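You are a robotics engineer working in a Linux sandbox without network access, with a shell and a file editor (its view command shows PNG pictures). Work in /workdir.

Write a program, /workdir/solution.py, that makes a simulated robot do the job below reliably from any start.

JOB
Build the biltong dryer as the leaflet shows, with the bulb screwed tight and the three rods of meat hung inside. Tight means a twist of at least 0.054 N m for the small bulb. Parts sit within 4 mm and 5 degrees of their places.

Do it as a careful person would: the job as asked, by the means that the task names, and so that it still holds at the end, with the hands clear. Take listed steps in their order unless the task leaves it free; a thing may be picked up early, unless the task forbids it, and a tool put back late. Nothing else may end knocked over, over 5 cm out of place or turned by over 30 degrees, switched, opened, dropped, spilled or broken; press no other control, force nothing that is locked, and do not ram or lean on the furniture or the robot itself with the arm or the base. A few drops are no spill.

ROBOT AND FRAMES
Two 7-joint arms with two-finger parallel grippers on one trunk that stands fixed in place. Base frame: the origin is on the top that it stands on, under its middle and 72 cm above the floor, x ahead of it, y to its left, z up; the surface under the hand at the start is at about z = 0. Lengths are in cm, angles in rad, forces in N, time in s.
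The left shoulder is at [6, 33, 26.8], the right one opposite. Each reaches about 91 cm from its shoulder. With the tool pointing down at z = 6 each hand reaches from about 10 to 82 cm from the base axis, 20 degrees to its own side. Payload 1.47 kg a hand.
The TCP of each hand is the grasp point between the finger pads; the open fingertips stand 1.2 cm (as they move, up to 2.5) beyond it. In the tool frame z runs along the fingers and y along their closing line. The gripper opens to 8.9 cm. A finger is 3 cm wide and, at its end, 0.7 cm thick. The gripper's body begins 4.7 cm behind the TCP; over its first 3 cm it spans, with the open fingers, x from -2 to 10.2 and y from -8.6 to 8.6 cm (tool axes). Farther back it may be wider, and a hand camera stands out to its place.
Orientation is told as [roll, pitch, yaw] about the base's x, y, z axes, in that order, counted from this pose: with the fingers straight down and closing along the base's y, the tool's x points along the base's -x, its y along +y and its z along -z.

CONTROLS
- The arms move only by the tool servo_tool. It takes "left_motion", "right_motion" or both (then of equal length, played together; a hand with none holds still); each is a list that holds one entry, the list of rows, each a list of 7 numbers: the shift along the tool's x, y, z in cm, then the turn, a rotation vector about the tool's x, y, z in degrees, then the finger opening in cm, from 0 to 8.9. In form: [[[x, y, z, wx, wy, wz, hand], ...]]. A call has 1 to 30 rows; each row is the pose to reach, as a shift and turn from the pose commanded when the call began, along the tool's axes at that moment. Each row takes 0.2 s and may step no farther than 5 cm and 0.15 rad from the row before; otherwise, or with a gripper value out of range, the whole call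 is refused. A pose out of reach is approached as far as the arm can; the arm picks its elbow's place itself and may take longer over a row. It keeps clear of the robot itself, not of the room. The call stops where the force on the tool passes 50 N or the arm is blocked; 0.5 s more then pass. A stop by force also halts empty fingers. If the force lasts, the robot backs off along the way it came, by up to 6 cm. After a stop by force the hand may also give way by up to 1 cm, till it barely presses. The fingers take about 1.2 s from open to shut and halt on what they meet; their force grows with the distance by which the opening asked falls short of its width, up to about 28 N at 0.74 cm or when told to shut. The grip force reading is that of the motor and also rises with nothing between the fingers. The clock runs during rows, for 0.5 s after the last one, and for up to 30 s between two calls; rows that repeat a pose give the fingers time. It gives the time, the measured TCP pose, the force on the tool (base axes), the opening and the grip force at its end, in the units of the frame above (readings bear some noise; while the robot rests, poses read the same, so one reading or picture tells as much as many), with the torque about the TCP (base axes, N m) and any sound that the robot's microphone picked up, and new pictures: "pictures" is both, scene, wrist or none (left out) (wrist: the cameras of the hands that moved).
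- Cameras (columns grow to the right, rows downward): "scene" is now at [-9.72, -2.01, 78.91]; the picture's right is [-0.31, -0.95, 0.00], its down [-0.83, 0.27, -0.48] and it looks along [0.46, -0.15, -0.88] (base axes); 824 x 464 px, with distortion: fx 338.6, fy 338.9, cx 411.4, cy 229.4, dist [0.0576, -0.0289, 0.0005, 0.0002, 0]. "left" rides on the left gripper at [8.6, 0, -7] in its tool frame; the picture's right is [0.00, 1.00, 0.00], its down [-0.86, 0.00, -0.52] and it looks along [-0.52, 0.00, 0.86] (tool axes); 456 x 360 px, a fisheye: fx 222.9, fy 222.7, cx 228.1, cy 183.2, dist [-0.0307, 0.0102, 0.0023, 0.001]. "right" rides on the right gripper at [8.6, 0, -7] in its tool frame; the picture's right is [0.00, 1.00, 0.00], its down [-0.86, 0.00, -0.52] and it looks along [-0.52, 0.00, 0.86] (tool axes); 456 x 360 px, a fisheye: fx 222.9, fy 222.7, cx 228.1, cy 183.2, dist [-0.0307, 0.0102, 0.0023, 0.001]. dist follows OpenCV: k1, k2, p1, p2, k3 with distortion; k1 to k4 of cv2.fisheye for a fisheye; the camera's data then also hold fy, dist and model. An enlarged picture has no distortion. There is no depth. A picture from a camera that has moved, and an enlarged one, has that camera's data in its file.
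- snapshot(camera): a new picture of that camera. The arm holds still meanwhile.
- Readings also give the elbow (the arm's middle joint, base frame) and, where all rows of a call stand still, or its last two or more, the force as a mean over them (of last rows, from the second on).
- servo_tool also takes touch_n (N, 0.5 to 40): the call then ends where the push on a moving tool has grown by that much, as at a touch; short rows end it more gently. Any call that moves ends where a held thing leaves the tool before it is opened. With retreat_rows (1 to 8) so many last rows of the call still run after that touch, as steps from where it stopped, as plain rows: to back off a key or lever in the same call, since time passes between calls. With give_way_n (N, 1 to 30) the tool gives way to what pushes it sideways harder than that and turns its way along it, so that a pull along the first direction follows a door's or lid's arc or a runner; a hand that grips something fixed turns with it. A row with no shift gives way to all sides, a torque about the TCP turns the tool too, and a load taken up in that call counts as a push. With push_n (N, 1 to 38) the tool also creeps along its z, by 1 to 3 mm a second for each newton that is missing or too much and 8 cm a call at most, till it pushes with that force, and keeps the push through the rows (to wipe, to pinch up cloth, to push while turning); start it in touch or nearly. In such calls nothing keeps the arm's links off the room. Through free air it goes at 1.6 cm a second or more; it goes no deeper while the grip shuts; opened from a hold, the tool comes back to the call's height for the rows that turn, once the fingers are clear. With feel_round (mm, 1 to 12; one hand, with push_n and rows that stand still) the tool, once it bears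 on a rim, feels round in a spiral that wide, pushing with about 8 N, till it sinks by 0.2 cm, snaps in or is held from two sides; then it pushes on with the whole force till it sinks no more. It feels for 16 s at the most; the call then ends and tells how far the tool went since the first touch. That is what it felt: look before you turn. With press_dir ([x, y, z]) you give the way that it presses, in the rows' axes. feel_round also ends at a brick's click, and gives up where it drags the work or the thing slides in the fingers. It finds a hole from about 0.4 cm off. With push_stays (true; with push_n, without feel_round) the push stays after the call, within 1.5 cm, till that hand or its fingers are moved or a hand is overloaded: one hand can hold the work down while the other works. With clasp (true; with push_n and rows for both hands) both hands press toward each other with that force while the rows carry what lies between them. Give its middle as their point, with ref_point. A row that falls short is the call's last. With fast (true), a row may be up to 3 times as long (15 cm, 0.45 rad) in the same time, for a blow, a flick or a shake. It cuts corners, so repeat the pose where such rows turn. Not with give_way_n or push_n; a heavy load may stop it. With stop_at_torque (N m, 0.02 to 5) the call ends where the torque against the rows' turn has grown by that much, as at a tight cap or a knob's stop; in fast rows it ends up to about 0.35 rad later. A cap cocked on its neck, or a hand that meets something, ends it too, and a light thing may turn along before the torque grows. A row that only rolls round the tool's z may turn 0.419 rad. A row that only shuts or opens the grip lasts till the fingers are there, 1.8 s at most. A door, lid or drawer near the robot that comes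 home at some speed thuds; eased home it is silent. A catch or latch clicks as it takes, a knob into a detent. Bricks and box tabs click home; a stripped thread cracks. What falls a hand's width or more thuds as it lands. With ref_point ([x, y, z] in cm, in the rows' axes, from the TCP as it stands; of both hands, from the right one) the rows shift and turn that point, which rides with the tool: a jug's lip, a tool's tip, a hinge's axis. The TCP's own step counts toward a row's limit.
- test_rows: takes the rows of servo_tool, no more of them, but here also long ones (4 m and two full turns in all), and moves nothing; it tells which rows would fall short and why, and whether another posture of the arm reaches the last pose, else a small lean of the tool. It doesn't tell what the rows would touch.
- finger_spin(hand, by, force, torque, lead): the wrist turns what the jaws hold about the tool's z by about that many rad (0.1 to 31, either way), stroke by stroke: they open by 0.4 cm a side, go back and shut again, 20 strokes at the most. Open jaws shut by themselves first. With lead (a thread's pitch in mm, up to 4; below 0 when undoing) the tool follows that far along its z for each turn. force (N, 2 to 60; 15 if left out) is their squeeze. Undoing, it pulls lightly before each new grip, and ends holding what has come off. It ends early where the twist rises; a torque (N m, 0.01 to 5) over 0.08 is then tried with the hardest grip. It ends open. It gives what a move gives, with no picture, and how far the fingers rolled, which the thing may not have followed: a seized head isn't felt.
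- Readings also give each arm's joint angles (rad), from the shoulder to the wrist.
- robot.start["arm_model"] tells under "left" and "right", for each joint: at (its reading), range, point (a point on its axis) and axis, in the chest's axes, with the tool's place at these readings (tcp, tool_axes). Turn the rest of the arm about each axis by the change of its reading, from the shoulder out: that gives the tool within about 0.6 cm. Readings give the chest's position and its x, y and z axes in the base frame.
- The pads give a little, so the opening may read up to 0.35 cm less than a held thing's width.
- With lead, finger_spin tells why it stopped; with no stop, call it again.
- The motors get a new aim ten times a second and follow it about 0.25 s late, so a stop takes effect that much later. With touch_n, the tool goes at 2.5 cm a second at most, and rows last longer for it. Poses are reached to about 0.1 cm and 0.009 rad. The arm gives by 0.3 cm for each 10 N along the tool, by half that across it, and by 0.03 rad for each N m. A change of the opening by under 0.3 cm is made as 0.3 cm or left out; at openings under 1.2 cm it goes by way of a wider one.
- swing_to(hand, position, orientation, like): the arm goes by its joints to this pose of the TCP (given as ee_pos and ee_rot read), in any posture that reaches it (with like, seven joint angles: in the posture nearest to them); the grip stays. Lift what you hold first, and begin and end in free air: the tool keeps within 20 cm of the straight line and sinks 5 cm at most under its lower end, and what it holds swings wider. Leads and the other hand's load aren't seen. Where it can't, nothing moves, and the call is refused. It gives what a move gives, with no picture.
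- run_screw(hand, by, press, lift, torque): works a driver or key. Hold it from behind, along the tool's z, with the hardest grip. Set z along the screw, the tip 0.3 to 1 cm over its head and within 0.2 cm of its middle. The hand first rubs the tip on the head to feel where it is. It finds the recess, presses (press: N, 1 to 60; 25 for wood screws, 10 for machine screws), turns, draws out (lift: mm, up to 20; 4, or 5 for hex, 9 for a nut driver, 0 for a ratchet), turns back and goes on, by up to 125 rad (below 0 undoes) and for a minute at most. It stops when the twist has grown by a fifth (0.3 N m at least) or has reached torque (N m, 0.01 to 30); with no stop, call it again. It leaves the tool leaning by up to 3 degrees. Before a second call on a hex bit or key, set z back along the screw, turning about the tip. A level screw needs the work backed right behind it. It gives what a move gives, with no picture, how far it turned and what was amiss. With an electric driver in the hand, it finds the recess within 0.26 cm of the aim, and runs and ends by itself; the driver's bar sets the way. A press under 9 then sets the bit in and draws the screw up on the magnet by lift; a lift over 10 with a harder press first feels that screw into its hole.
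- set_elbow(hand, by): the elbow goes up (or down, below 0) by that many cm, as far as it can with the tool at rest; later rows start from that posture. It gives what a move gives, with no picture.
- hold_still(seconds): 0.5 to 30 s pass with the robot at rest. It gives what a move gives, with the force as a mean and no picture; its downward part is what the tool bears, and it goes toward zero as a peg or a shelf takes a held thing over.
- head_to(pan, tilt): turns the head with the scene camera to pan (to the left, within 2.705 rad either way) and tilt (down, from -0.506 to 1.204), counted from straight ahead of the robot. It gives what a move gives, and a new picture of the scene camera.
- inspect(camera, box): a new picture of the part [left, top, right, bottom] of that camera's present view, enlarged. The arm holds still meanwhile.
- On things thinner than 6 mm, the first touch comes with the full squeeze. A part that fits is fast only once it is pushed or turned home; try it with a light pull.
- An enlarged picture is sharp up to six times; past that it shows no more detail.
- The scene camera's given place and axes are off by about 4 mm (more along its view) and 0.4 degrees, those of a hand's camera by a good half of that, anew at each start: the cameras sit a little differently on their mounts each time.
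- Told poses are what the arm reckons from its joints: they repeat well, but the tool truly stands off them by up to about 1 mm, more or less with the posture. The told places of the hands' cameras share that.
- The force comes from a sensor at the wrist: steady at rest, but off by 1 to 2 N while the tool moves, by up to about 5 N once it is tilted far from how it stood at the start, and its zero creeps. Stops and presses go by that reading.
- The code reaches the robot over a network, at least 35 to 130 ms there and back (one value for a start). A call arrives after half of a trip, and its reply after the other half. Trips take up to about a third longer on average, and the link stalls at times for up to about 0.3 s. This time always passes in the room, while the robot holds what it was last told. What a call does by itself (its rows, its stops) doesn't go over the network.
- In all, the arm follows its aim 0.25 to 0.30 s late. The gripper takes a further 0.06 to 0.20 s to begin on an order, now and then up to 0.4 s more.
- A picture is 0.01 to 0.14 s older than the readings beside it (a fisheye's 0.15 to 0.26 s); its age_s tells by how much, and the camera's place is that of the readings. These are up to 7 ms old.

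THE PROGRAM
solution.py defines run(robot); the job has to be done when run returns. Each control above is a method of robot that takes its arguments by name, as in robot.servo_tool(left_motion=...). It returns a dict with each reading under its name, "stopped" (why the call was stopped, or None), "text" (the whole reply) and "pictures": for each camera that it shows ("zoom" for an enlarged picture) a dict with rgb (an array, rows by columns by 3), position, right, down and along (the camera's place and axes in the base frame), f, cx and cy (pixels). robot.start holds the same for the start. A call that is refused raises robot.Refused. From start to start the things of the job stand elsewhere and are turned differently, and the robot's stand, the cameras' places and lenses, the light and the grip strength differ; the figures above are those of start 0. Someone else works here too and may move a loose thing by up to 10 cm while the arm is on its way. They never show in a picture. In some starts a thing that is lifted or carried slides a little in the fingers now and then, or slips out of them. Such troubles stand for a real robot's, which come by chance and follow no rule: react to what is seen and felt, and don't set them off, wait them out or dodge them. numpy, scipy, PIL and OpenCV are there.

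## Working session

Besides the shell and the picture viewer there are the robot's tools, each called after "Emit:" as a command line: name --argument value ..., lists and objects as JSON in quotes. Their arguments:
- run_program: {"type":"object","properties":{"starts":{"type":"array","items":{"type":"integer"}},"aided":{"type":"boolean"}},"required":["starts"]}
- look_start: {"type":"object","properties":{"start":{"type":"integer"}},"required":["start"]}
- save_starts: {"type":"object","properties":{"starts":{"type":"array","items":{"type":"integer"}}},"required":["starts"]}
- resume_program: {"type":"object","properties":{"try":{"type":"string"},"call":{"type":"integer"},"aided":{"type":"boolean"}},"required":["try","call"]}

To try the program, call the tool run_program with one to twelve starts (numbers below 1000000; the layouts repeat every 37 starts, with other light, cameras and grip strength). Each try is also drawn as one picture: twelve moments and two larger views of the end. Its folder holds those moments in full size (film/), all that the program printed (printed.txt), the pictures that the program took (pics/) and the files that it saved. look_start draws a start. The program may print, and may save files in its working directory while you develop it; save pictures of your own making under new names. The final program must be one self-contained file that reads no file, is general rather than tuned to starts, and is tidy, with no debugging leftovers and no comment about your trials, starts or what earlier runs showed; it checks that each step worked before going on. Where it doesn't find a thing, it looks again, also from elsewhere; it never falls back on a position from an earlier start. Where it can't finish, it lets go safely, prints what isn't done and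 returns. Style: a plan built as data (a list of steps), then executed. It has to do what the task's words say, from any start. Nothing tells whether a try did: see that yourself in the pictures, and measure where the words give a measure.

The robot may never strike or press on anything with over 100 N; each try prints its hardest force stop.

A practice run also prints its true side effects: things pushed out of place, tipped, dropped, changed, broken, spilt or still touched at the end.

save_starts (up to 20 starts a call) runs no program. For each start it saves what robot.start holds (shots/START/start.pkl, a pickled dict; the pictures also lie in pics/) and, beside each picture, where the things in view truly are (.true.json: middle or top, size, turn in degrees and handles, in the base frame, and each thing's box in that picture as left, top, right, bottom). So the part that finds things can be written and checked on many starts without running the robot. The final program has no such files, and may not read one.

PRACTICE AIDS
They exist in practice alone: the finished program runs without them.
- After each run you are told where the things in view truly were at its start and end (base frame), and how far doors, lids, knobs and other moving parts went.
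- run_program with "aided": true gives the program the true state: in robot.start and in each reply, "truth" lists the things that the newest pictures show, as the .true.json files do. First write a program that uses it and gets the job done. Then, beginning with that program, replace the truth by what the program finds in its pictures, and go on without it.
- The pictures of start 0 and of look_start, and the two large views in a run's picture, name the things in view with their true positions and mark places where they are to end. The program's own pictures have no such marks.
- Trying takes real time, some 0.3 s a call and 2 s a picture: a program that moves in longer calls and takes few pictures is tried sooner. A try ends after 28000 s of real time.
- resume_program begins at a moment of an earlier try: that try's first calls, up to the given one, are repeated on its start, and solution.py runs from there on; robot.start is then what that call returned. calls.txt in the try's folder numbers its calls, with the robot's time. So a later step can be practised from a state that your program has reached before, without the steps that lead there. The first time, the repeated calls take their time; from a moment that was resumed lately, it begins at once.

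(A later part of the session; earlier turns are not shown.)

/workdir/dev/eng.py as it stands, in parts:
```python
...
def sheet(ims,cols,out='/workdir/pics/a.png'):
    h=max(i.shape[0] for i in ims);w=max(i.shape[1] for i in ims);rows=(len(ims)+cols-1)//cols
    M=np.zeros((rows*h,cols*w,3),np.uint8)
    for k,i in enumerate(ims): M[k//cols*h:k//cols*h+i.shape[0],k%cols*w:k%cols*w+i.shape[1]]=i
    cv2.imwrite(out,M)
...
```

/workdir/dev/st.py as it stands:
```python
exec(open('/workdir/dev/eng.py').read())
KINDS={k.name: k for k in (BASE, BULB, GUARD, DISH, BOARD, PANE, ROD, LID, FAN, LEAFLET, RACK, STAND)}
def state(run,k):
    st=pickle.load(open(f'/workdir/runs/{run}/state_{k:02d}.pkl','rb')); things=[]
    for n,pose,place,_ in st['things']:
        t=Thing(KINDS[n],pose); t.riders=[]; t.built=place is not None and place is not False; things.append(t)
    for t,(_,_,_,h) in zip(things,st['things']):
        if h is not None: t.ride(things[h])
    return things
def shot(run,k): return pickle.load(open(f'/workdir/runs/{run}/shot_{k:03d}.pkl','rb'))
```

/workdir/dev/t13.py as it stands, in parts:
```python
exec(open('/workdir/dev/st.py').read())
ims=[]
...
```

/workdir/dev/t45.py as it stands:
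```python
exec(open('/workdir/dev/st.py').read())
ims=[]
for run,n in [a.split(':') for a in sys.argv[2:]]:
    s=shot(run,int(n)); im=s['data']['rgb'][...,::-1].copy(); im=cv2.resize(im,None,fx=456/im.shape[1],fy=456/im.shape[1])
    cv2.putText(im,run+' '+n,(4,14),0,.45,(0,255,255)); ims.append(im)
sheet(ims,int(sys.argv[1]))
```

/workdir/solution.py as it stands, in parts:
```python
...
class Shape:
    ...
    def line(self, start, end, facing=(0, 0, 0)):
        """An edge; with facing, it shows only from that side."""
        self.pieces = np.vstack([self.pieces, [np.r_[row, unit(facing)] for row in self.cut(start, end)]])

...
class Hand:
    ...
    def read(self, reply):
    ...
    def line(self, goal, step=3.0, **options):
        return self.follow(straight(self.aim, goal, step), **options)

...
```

Emit:
run_program --starts '[8,5,3,11,0,18]' --aided true

```text
start 8: the program ran to its end; ended at 954 s after 477 calls; force stops 0; side effects: dry lid was dropped, not set down; dry dish was dropped, not set down; dry fan was dropped, not set down; picture: runs/035_start8/film.png
truly, at the start (base frame, cm): dryer base middle [31.0, -13.5, 2.2], turned -90.0 degrees; bulb guard middle [33.2, 14.0, 4.0], turned -93.0 degrees; drip dish middle [20.1, 37.5, 1.7], turned 54.0 degrees; end board middle [48.4, 24.4, 8.1], turned 177.0 degrees; window pane middle [39.8, 24.7, 7.4], turned -93.0 degrees; drip dish middle [31.4, 34.8, 2.0], turned 29.0 degrees; end board middle [53.0, 24.2, 8.1], turned 177.0 degrees; window pane middle [44.0, 24.6, 7.4], turned -93.0 degrees; rod of biltong middle [42.9, -53.4, 8.6], turned -99.0 degrees; rod of biltong middle [47.1, -54.1, 8.6], turned -99.0 degrees; rod of biltong middle [51.2, -54.7,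 8.6], turned -99.0 degrees; dryer lid middle [29.9, -51.3, 2.3], turned -99.0 degrees; round fan middle [25.5, 18.4, 2.2], turned -93.0 degrees; small bulb middle [34.3, 21.0, 3.3], turned -93.0 degrees; biltong dryer leaflet middle [52.9, -13.0, 13.3], turned -88.0 degrees; panel rack middle [38.8, 24.8, 1.6], turned -93.0 degrees
truly, at the end (base frame, cm): dryer base middle [31.0, -13.5, 2.2], turned -90.0 degrees; bulb guard middle [31.2, -13.5, 5.7], turned -104.0 degrees; drip dish middle [31.3, -6.7, 2.3], turned 90.0 degrees; end board middle [31.2, -25.0, 8.4], turned 90.0 degrees; window pane middle [40.0, 24.7, 7.4], turned -93.0 degrees; drip dish middle [31.3, -20.2, 2.3], turned -90.0 degrees; end board middle [31.2, -2.0, 8.4], turned -90.0 degrees; window pane middle [44.0, 24.6, 7.4], turned -93.0 degrees; rod of biltong middle [43.0, -53.4, 8.6], turned -99.0 degrees; rod of biltong middle [47.1, -54.1, 8.6], turned -99.0 degrees; rod of biltong middle [51.3, -54.8, 8.6], turned -99.0 degrees; dryer lid middle [31.1, -13.5, 16.6], turned -90.0 degrees; round fan middle [31.1, -13.5, 18.3], turned -42.0 degrees; small bulb middle [34.3, 21.1, 3.3], turned -85.0 degrees; rod stand middle [38.0, -52.6, 7.1], turned -99.0 degrees; panel rack middle [38.8, 24.8, 1.6], turned -93.0 degrees
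SLIP guard (29.93 7.15 7.78 y-13.7 t0.4) 135.6
set the guard over the bulb: the guard slipped from the fingers
FOUND guard (27.07 3.23 2.24 y-7.5 t86.3) [([28.2, 6.0, 2.6], 90)] shot 25 call 81
set the guard over the bulb: the guard lies the other way up
RECOVERED 1
SLIP dish (30.94 16.80 14.63 y-12.6 t2.9) 301.5
set the left dish in its pocket: the dish slipped from the fingers
FOUND dish (29.30 24.50 0.58 y-34.8 t1.7) [([29.5, 24.1, 2.0], 0), ([31.4, 34.8, 2.0], 0)] shot 50 call 179
RECOVERED 2
SLIP dish (36.69 18.66 18.80 y-32.6 t0.2) 436.6
set the right dish in its pocket: the dish slipped from the fingers
FOUND dish (26.24 28.13 0.55 y-108.7 t3.3) [([31.3, -6.7, 2.3], 0), ([26.4, 28.1, 2.0], 180)] shot 70 call 240
set the right dish in its pocket: the dish lies the other way up
RECOVERED 3
SLIP lid (36.86 -31.02 20.69 y-4.1 t0.4) 719.1
put on the lid: the lid slipped from the fingers
FOUND lid (34.99 -41.31 0.78 y-5.6 t0.1) [([35.1, -41.3, 2.3], 0)] shot 119 call 387
RECOVERED 11
SLIP fan (31.39 -2.12 22.86 y-20.0 t0.4) 851.4
set the fan in the collar: the fan slipped from the fingers
FOUND fan (24.06 8.35 0.40 y-15.0 t0.8) [([24.1, 8.3, 1.5], 0)] shot 139 call 448
RECOVERED 12

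start 5: the program ran to its end; ended at 1663 s after 861 calls; force stops 0; side effects: dry lid was dropped, not set down; dry fan was dropped, not set down; dry dish was dropped, not set down; picture: runs/035_start5/film.png
truly, at the start (base frame, cm): dryer base middle [31.0, -8.5, 2.2], turned -90.0 degrees; bulb guard middle [33.3, 17.0, 4.0], turned -90.0 degrees; drip dish middle [24.6, 43.0, 1.9], turned -56.0 degrees; end board middle [48.1, 28.0, 8.1], turned 180.0 degrees; window pane middle [39.5, 28.0, 7.4], turned -90.0 degrees; drip dish middle [17.0, 22.7, 1.3], turned -11.0 degrees; end board middle [52.7, 28.0, 8.1], turned 180.0 degrees; window pane middle [43.7, 28.0, 7.4], turned -90.0 degrees; rod of biltong middle [45.9, -50.5, 8.6], turned -104.0 degrees; rod of biltong middle [49.9, -51.6, 8.6], turned -104.0 degrees; rod of biltong middle [54.0, -52.6, 8.6], turned -104.0 degrees; dryer lid middle [34.2, -51.1, 2.3], turned -99.0 degrees; round fan middle [34.7, 36.1, 2.2], turned -88.0 degrees; small bulb middle [34.1, 24.0, 3.3], turned -90.0 degrees; biltong dryer leaflet middle [53.5, -8.5, 13.3], turned -90.0 degrees; panel rack middle [38.5, 28.0, 1.6], turned -90.0 degrees
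truly, at the end (base frame, cm): dryer base middle [31.0, -8.5, 2.2], turned -90.0 degrees; bulb guard middle [31.2, -8.5, 5.7], turned 116.0 degrees; drip dish middle [31.3, -15.4, 2.3], turned -91.0 degrees; end board middle [31.1, -20.0, 8.4], turned 90.0 degrees; window pane middle [39.5, 28.0, 7.4], turned -90.0 degrees; drip dish middle [34.1, 15.6, 2.0], turned -146.0 degrees; end board middle [31.2, 3.0, 8.4], turned -90.0 degrees; window pane middle [43.6, 28.0, 7.4], turned -90.0 degrees; rod of biltong middle [46.2, -52.1, 7.9], turned -108.0 degrees; rod of biltong middle [49.9, -51.6, 8.6], turned -104.0 degrees; rod of biltong middle [54.0, -52.6, 8.6], turned -104.0 degrees; dryer lid middle [31.2, -8.5, 16.6], turned -90.0 degrees; round fan middle [50.3, 24.0, 4.6], turned 150.0 degrees; small bulb middle [34.1, 24.0, 3.3], turned -90.0 degrees; rod stand middle [41.0, -49.3, 7.1], turned -104.0 degrees; panel rack middle [38.5, 28.0, 1.6], turned -90.0 degrees
truly, parts that move: right curtain slides from 0 (shut) to 566 (open) mm: 480.9 at the start, 480.9 to 483.9 on the way, 483.9 at the end
 left dish in its pocket: the dish lies the other way up
set the left dish in its pocket: the dish was not where it had been
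FOUND dish (50.36 15.11 3.73 y11.6 t88.7) [([24.6, 43.0, 1.9], 7), ([34.0, 15.7, 2.0], 180)] shot 66 call 244
set the left dish in its pocket: neither hand can take the dish to its place
FOUND dish (34.00 15.65 0.45 y-56.6 t1.7) [([24.6, 43.0, 1.9], 7), ([34.0, 15.7, 2.0], 180)] shot 95 call 327
set the left dish in its pocket: the dish lies the other way up
set the left dish in its pocket: neither hand can take the dish to its place
FOUND dish (34.10 15.71 0.51 y-56.4 t4.6) [([24.6, 43.0, 1.9], 7), ([34.0, 15.6, 2.0], 180)] shot 104 call 355
set the left dish in its pocket: the dish lies the other way up
set the left dish in its pocket: neither hand can take the dish to its place
GIVE UP 2 too many attempts have failed
SLIP dish (28.03 27.88 14.28 y18.9 t4.4) 732.7
set the right dish in its pocket: the dish slipped from the fingers
FOUND dish (27.81 29.02 0.56 y18.5 t1.0) [([27.7, 28.9, 2.0], 0), ([34.1, 15.6, 2.0], 180)] shot 117 call 402
RECOVERED 3
SLIP lid (39.62 -25.66 19.96 y-3.7 t0.0) 944.6
put on the lid: the lid slipped from the fingers
FOUND lid (37.33 -37.35 0.72 y11.2 t0.5) [([37.2, -37.3, 2.3], 0)] shot 159 call 514
RECOVERED 11
set the fan in the collar: the fan was not where it had been
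FOUND fan (34.64 36.23 0.51 y0.0 t3.5) [([34.7, 36.1, 2.2], 0)] shot 178 call 571
SLIP fan (40.11 11.95 22.53 y-70.7 t7.4) 1133.6
set the fan in the collar: the fan slipped from the fingers
FOUND fan (50.67 24.26 1.92 y-77.5 t1.3) [([50.3, 23.9, 4.6], 0)] shot 188 call 606
set the fan in the collar: the fan was not where it had been
FOUND fan (49.02 16.37 3.10 y-81.7 t94.7) [([50.3, 24.0, 4.6], 0)] shot 197 call 632
set the fan in the collar: neither hand can take the fan to its place
FOUND fan (-0.46 -33.81 3.58 y-141.5 t111.0) [([50.3, 24.0, 4.6], 0)] shot 226 call 717
set the fan in the collar: neither hand can take the fan to its place
FOUND fan (8.81 -25.28 2.67 y57.4 t81.7) [([50.3, 24.0, 4.6], 0)] shot 232 call 737
set the fan in the collar: neither hand can take the fan to its place
FOUND fan (-1.27 -28.38 2.18 y86.9 t82.4) [([50.3, 24.0, 4.6], 0)] shot 238 call 754
set the fan in the collar: neither hand can take the fan to its place
FOUND fan (38.85 18.89 4.08 y24.4 t122.0) [([50.3, 24.0, 4.6], 0)] shot 267 call 861
set the fan in the collar: neither hand can take the fan to its place
GIVE UP 12 too many attempts have failed

start 3: the program ran to its end; ended at 842 s after 460 calls; force stops 0; side effects: none; picture: runs/035_start3/film.png
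truly, at the start (base frame, cm): dryer base middle [31.0, -13.5, 2.2], turned -90.0 degrees; bulb guard middle [11.3, 20.9, 3.3], turned -50.0 degrees; drip dish middle [23.9, 37.5, 1.9], turned 76.0 degrees; end board middle [48.1, 23.0, 8.1], turned 180.0 degrees; window pane middle [39.5, 23.0, 7.4], turned -90.0 degrees; drip dish middle [27.3, 25.0, 2.0], turned -90.0 degrees; end board middle [52.7, 23.0, 8.1], turned 180.0 degrees; window pane middle [43.7, 23.0, 7.4], turned -90.0 degrees; rod of biltong middle [42.3, -54.1, 8.6], turned -81.0 degrees; rod of biltong middle [46.5, -53.5, 8.6], turned -81.0 degrees; rod of biltong middle [50.6, -52.8, 8.6], turned -81.0 degrees; dryer lid middle [29.3, -56.2, 2.3], turned -81.0 degrees; round fan middle [25.5, 16.0, 2.2], turned -90.0 degrees; small bulb middle [34.1, 19.0, 3.3], turned -90.0 degrees; biltong dryer leaflet middle [54.0, -15.0, 13.3], turned -87.0 degrees; panel rack middle [38.5, 23.0, 1.6], turned -90.0 degrees
truly, at the end (base frame, cm): dryer base middle [31.0, -13.5, 2.2], turned -90.0 degrees; bulb guard middle [31.2, -13.5, 5.7], turned -85.0 degrees; drip dish middle [31.2, -20.4, 2.3], turned 90.0 degrees; end board middle [31.2, -25.0, 8.4], turned 90.0 degrees; window pane middle [39.5, 23.0, 7.4], turned -90.0 degrees; drip dish middle [31.1, -6.7, 2.3], turned 90.0 degrees; end board middle [31.2, -2.0, 8.4], turned -90.0 degrees; window pane middle [43.7, 23.0, 7.4], turned -90.0 degrees; rod of biltong middle [42.5, -54.2, 8.6], turned -81.0 degrees; rod of biltong middle [46.5, -53.5, 8.6], turned -81.0 degrees; rod of biltong middle [50.6, -52.8, 8.6], turned -81.0 degrees; dryer lid middle [31.2, -13.5, 16.6], turned 90.0 degrees; round fan middle [31.3, -13.4, 18.3],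 turned -43.0 degrees; small bulb middle [34.1, 19.0, 3.3], turned -90.0 degrees; rod stand middle [37.4, -54.9, 7.1], turned -81.0 degrees; panel rack middle [38.5, 23.0, 1.6], turned -90.0 degrees
SLIP guard (25.18 -4.44 9.32 y-0.1 t0.2) 123.4
set the guard over the bulb: the guard slipped from the fingers
FOUND guard (28.64 6.63 2.62 y-1.3 t90.0) [([25.8, 5.1, 2.6], 90)] shot 25 call 79
set the guard over the bulb: the guard lies the other way up
RECOVERED 1
SLIP dish (29.02 7.38 8.68 y-0.2 t0.2) 300.6
set the left dish in its pocket: the dish slipped from the fingers
FOUND dish (31.88 12.65 0.52 y-19.9 t0.8) [([23.9, 37.5, 1.9], 10), ([31.9, 12.4, 2.0], 0)] shot 50 call 185
RECOVERED 2
SLIP dish (23.84 37.20 17.83 y-13.7 t9.4) 427.7
set the right dish in its pocket: the dish slipped from the fingers
RECOVERED 3
SLIP end board (47.89 22.97 13.66 y-0.2 t0.3) 493.5
stand the right board in its slot: the end board slipped from the fingers
SLIP lid (36.61 -43.94 20.67 y61.0 t0.2) 620.4
put on the lid: the lid slipped from the fingers
FOUND lid (31.24 -52.00 0.73 y23.5 t0.2) [([31.2, -52.1, 2.3], 0)] shot 116 call 368
RECOVERED 11
SLIP fan (31.06 -2.92 22.79 y-9.8 t0.2) 743.6
set the fan in the collar: the fan slipped from the fingers
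FOUND fan (28.39 5.67 0.57 y-15.0 t4.8) [([28.1, 5.9, 1.5], 0)] shot 136 call 431
RECOVERED 12

start 11: the program ran to its end; ended at 904 s after 477 calls; force stops 0; side effects: none; picture: runs/035_start11/film.png
truly, at the start (base frame, cm): dryer base middle [31.0, -13.5, 2.2], turned -90.0 degrees; bulb guard middle [32.6, 4.6, 3.3], turned 174.0 degrees; drip dish middle [24.3, 34.7, 2.0], turned -54.0 degrees; end board middle [48.1, 23.0, 8.1], turned 180.0 degrees; window pane middle [39.5, 23.0, 7.4], turned -90.0 degrees; drip dish middle [26.8, 20.3, 2.0], turned -172.0 degrees; end board middle [52.7, 23.0, 8.1], turned 180.0 degrees; window pane middle [43.7, 23.0, 7.4], turned -90.0 degrees; rod of biltong middle [43.5, -50.0, 8.6], turned -90.0 degrees; rod of biltong middle [47.7, -50.0, 8.6], turned -90.0 degrees; rod of biltong middle [51.9, -50.0, 8.6], turned -90.0 degrees; dryer lid middle [26.3, -56.5, 2.3], turned 133.0 degrees; round fan middle [6.9, 22.4, 1.5], turned 86.0 degrees; small bulb middle [34.1, 19.0, 3.3], turned -90.0 degrees; biltong dryer leaflet middle [53.5, -13.5, 13.3], turned -90.0 degrees; panel rack middle [38.5, 23.0, 1.6], turned -90.0 degrees
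truly, at the end (base frame, cm): dryer base middle [31.0, -13.5, 2.2], turned -90.0 degrees; bulb guard middle [31.2, -13.6, 5.7], turned 129.0 degrees; drip dish middle [31.3, -20.4, 2.3], turned -90.0 degrees; end board middle [31.2, -25.1, 8.4], turned 90.0 degrees; window pane middle [39.5, 23.0, 7.4], turned -90.0 degrees; drip dish middle [31.2, -6.6, 2.3], turned -90.0 degrees; end board middle [31.2, -2.0, 8.4], turned -90.0 degrees; window pane middle [43.7, 23.0, 7.4], turned -90.0 degrees; rod of biltong middle [43.6, -50.0, 8.6], turned -90.0 degrees; rod of biltong middle [47.7, -50.0, 8.6], turned -90.0 degrees; rod of biltong middle [51.9, -50.0, 8.6], turned -90.0 degrees; dryer lid middle [31.3, -13.5, 16.6], turned -90.0 degrees; round fan middle [31.3, -13.6, 18.3], turned 137.0 degrees; small bulb middle [34.1, 19.0, 3.3], turned -91.0 degrees; rod stand middle [38.6, -50.0, 7.1], turned -90.0 degrees; panel rack middle [38.5, 23.0, 1.6], turned -90.0 degrees
SLIP guard (29.38 -3.16 9.13 y-10.5 t0.2) 129.2
set the guard over the bulb: the guard slipped from the fingers
FOUND guard (26.18 2.00 2.25 y-14.1 t87.6) [([26.0, 5.3, 2.6], 90)] shot 25 call 84
RECOVERED 1
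set the left dish in its pocket: the dish was not where it had been
FOUND dish (27.99 15.24 0.74 y-81.3 t1.3) [([24.3, 34.7, 2.0], 0), ([27.8, 15.2, 2.0], 0)] shot 47 call 156
SLIP dish (31.43 0.92 6.65 y-144.7 t0.2) 311.0
set the left dish in its pocket: the dish slipped from the fingers
FOUND dish (29.41 6.93 0.46 y-115.7 t5.0) [([24.3, 34.7, 2.0], 0), ([29.2, 6.8, 1.8], 5)] shot 57 call 189
RECOVERED 2
SLIP dish (31.11 9.96 12.75 y11.6 t0.7) 443.5
set the right dish in its pocket: the dish slipped from the fingers
FOUND dish (30.62 12.71 0.74 y12.3 t3.1) [([30.5, 12.7, 2.0], 0), ([31.2, -6.6, 2.3], 0)] shot 77 call 250
RECOVERED 3
SLIP lid (33.61 -36.16 20.60 y93.0 t0.5) 662.5
put on the lid: the lid slipped from the fingers
FOUND lid (31.68 -38.58 7.14 y67.7 t33.9) [([30.8, -38.3, 8.6], 34)] shot 119 call 366
RECOVERED 11
SLIP fan (11.48 8.76 21.99 y10.0 t1.1) 799.8
set the fan in the collar: the fan slipped from the fingers
FOUND fan (2.29 21.11 0.00 y15.0 t0.6) [([2.2, 21.0, 1.5], 0)] shot 139 call 427
RECOVERED 12

start 0: the program ran to its end; ended at 1134 s after 534 calls; force stops 0; side effects: none; picture: runs/035_start0/film.png
truly, at the start (base frame, cm): dryer base middle [31.0, -13.5, 2.2], turned -90.0 degrees; bulb guard middle [14.9, 19.5, 3.3], turned 173.0 degrees; drip dish middle [19.7, 35.7, 1.7], turned -165.0 degrees; end board middle [48.1, 23.0, 8.1], turned 180.0 degrees; window pane middle [39.5, 23.0, 7.4], turned -90.0 degrees; drip dish middle [32.5, 38.8, 1.8], turned 174.0 degrees; end board middle [52.7, 23.0, 8.1], turned 180.0 degrees; window pane middle [43.7, 23.0, 7.4], turned -90.0 degrees; rod of biltong middle [44.6, -51.1, 8.6], turned -88.0 degrees; rod of biltong middle [48.8, -51.0, 8.6], turned -88.0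 degrees; rod of biltong middle [53.0, -50.8, 8.6], turned -88.0 degrees; dryer lid middle [23.8, -55.3, 2.3], turned -5.0 degrees; round fan middle [25.5, 16.0, 2.2], turned -90.0 degrees; small bulb middle [34.1, 19.0, 3.3], turned -90.0 degrees; biltong dryer leaflet middle [53.3, -14.1, 13.3], turned -89.0 degrees; panel rack middle [38.5, 23.0, 1.6], turned -90.0 degrees
truly, at the end (base frame, cm): dryer base middle [31.0, -13.5, 2.2], turned -90.0 degrees; bulb guard middle [31.2, -13.5, 5.7], turned -158.0 degrees; drip dish middle [31.2, -6.7, 2.3], turned -90.0 degrees; end board middle [31.1, -25.0, 8.4], turned 90.0 degrees; window pane middle [39.6, 23.0, 7.4], turned -90.0 degrees; drip dish middle [35.0, 29.1, 3.5], turned 179.0 degrees; end board middle [31.2, -2.3, 8.4], turned -90.0 degrees; window pane middle [43.7, 23.0, 7.4], turned -90.0 degrees; rod of biltong middle [44.6, -51.1, 8.6], turned -88.0 degrees; rod of biltong middle [48.8, -51.0, 8.6], turned -88.0 degrees; rod of biltong middle [53.0, -50.8, 8.6], turned -88.0 degrees; dryer lid middle [31.1, -13.5, 16.6], turned 90.0 degrees; round fan middle [31.2, -13.5, 18.3], turned -151.0 degrees; small bulb middle [34.1, 19.1, 3.3], turned -93.0 degrees; rod stand middle [39.6, -51.3, 7.1], turned -88.0 degrees; panel rack middle [38.5, 23.0, 1.6], turned -90.0 degrees
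SLIP guard (23.72 3.32 7.59 y0.1 t0.1) 130.7
set the guard over the bulb: the guard slipped from the fingers
FOUND guard (13.46 11.99 1.62 y-6.7 t34.0) [([15.5, 11.7, 2.6], 90)] shot 25 call 82
set the guard over the bulb: the guard was not where it had been
FOUND guard (12.11 11.00 2.63 y-1.2 t90.3) [([15.2, 10.2, 2.6], 90)] shot 35 call 113
set the guard over the bulb: the guard lies the other way up
RECOVERED 1
SLIP dish (26.43 27.11 12.08 y-117.9 t9.4) 387.7
set the left dish in its pocket: the dish slipped from the fingers
FOUND dish (27.80 29.34 0.94 y-104.1 t2.9) [([27.7, 29.5, 2.0], 0), ([32.6, 38.9, 1.8], 6)] shot 60 call 195
RECOVERED 2
SLIP dish (38.45 18.23 18.29 y44.0 t3.2) 521.0
set the right dish in its pocket: the dish slipped from the fingers
FOUND dish (36.26 29.05 3.30 y89.0 t87.9) [([31.2, -6.7, 2.3], 0), ([35.0, 29.1, 3.5], 88)] shot 80 call 255
set the right dish in its pocket: neither hand can take the dish to its place
FOUND dish (33.73 29.39 3.22 y-92.4 t92.2) [([31.2, -6.7, 2.3], 0), ([35.0, 29.1, 3.5], 88)] shot 86 call 271
set the right dish in its pocket: neither hand can take the dish to its place
NOT FOUND dish (33.73 29.39 3.22 y-92.4 t92.2) [([31.2, -6.7, 2.3], 0), ([35.0, 29.1, 3.5], 88)] shot 114 call 354
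GIVE UP 3 the dish is nowhere to be seen
SLIP lid (33.04 -45.08 20.04 y114.3 t0.2) 882.1
put on the lid: the lid slipped from the fingers
FOUND lid (28.50 -51.61 0.71 y98.3 t0.6) [([28.4, -51.6, 2.3], 0)] shot 146 call 443
RECOVERED 11
SLIP fan (30.93 0.39 22.55 y0.0 t0.2) 1021.8
set the fan in the collar: the fan slipped from the fingers
FOUND fan (26.17 8.06 3.22 y-5.2 t84.2) [([26.0, 9.2, 3.5], 91)] shot 166 call 505
RECOVERED 12

start 18: the program ran to its end; ended at 776 s after 433 calls; force stops 0; side effects: none; picture: runs/035_start18/film.png
truly, at the start (base frame, cm): dryer base middle [27.5, 11.4, 2.2], turned -90.0 degrees; bulb guard middle [30.9, 30.8, 3.3], turned 111.0 degrees; drip dish middle [24.5, 62.9, 1.9], turned 155.0 degrees; end board middle [43.1, 48.0, 8.1], turned -180.0 degrees; window pane middle [34.5, 48.0, 7.4], turned -90.0 degrees; drip dish middle [19.6, 41.3, 2.0], turned -173.0 degrees; end board middle [47.7, 48.0, 8.1], turned -180.0 degrees; window pane middle [38.7, 48.0, 7.4], turned -90.0 degrees; rod of biltong middle [41.4, -27.3, 8.6], turned -90.0 degrees; rod of biltong middle [45.6, -27.3, 8.6], turned -90.0 degrees; rod of biltong middle [49.8, -27.2, 8.6], turned -90.0 degrees; dryer lid middle [28.2, -27.4, 2.3], turned -90.0 degrees; round fan middle [6.3, 56.3, 1.5], turned 143.0 degrees; small bulb middle [29.1, 44.0, 3.3], turned -90.0 degrees; biltong dryer leaflet middle [51.4, 10.4, 13.3], turned -98.0 degrees; panel rack middle [33.5, 48.0, 1.6], turned -90.0 degrees
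truly, at the end (base frame, cm): dryer base middle [27.5, 11.4, 2.2], turned -90.0 degrees; bulb guard middle [27.7, 11.3, 5.7], turned 54.0 degrees; drip dish middle [27.7, 4.7, 2.3], turned 90.0 degrees; end board middle [40.9, 47.9, 9.8], turned -180.0 degrees; window pane middle [34.6, 48.0, 7.4], turned -90.0 degrees; drip dish middle [27.7, 18.1, 2.3], turned 91.0 degrees; end board middle [47.7, 48.0, 8.1], turned 180.0 degrees; window pane middle [38.6, 48.0, 7.4], turned -90.0 degrees; rod of biltong middle [41.4, -27.3, 8.6], turned -90.0 degrees; rod of biltong middle [45.6, -27.3, 8.6], turned -90.0 degrees; rod of biltong middle [49.8, -27.2, 8.6], turned -90.0 degrees; dryer lid middle [28.2, -27.4, 2.3], turned -90.0 degrees; round fan middle [6.3, 56.3, 1.5], turned 143.0 degrees; small bulb middle [29.1, 44.0, 3.3], turned -96.0 degrees; rod stand middle [36.4, -27.3, 7.1], turned -90.0 degrees; panel rack middle [33.5, 48.0, 1.6], turned -90.0 degrees
SLIP guard (31.03 29.96 6.13 y-2.2 t0.7) 154.0
set the guard over the bulb: the guard slipped from the fingers
RECOVERED 1
SLIP dish (24.59 36.87 10.60 y-112.6 t0.2) 237.6
set the left dish in its pocket: the dish slipped from the fingers
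FOUND dish (22.18 42.27 0.47 y-99.8 t1.9) [([24.5, 62.9, 1.9], 7), ([22.2, 41.9, 2.0], 0)] shot 42 call 163
RECOVERED 2
SLIP dish (32.55 43.69 18.48 y-9.4 t5.3) 360.7
set the right dish in its pocket: the dish slipped from the fingers
FOUND dish (24.59 49.22 0.40 y11.2 t3.0) [([24.5, 49.1, 2.0], 180), ([27.7, 18.1, 2.3], 0)] shot 62 call 222
set the right dish in its pocket: the dish lies the other way up
RECOVERED 3
SLIP end board (43.12 48.03 10.71 y-0.2 t0.2) 544.9
stand the right board in its slot: the end board slipped from the fingers
stand the right board in its slot: the end board was not where it had been
FOUND end board (34.32 43.12 1.14 y-179.9 t17.7) [([40.9, 47.9, 9.8], 18), ([47.7, 48.0, 8.1], 0)] shot 92 call 330
stand the right board in its slot: neither hand can take the end board to its place
NOT FOUND end board (34.32 43.12 1.14 y-179.9 t17.7) [([40.9, 47.9, 9.8], 18), ([47.7, 48.0, 8.1], 0)] shot 98 call 345
NOT FOUND end board (34.32 43.12 1.14 y-179.9 t17.7) [([40.9, 47.9, 9.8], 18), ([47.7, 48.0, 8.1], 0)] shot 120 call 433
GIVE UP 4 the end board is nowhere to be seen
```

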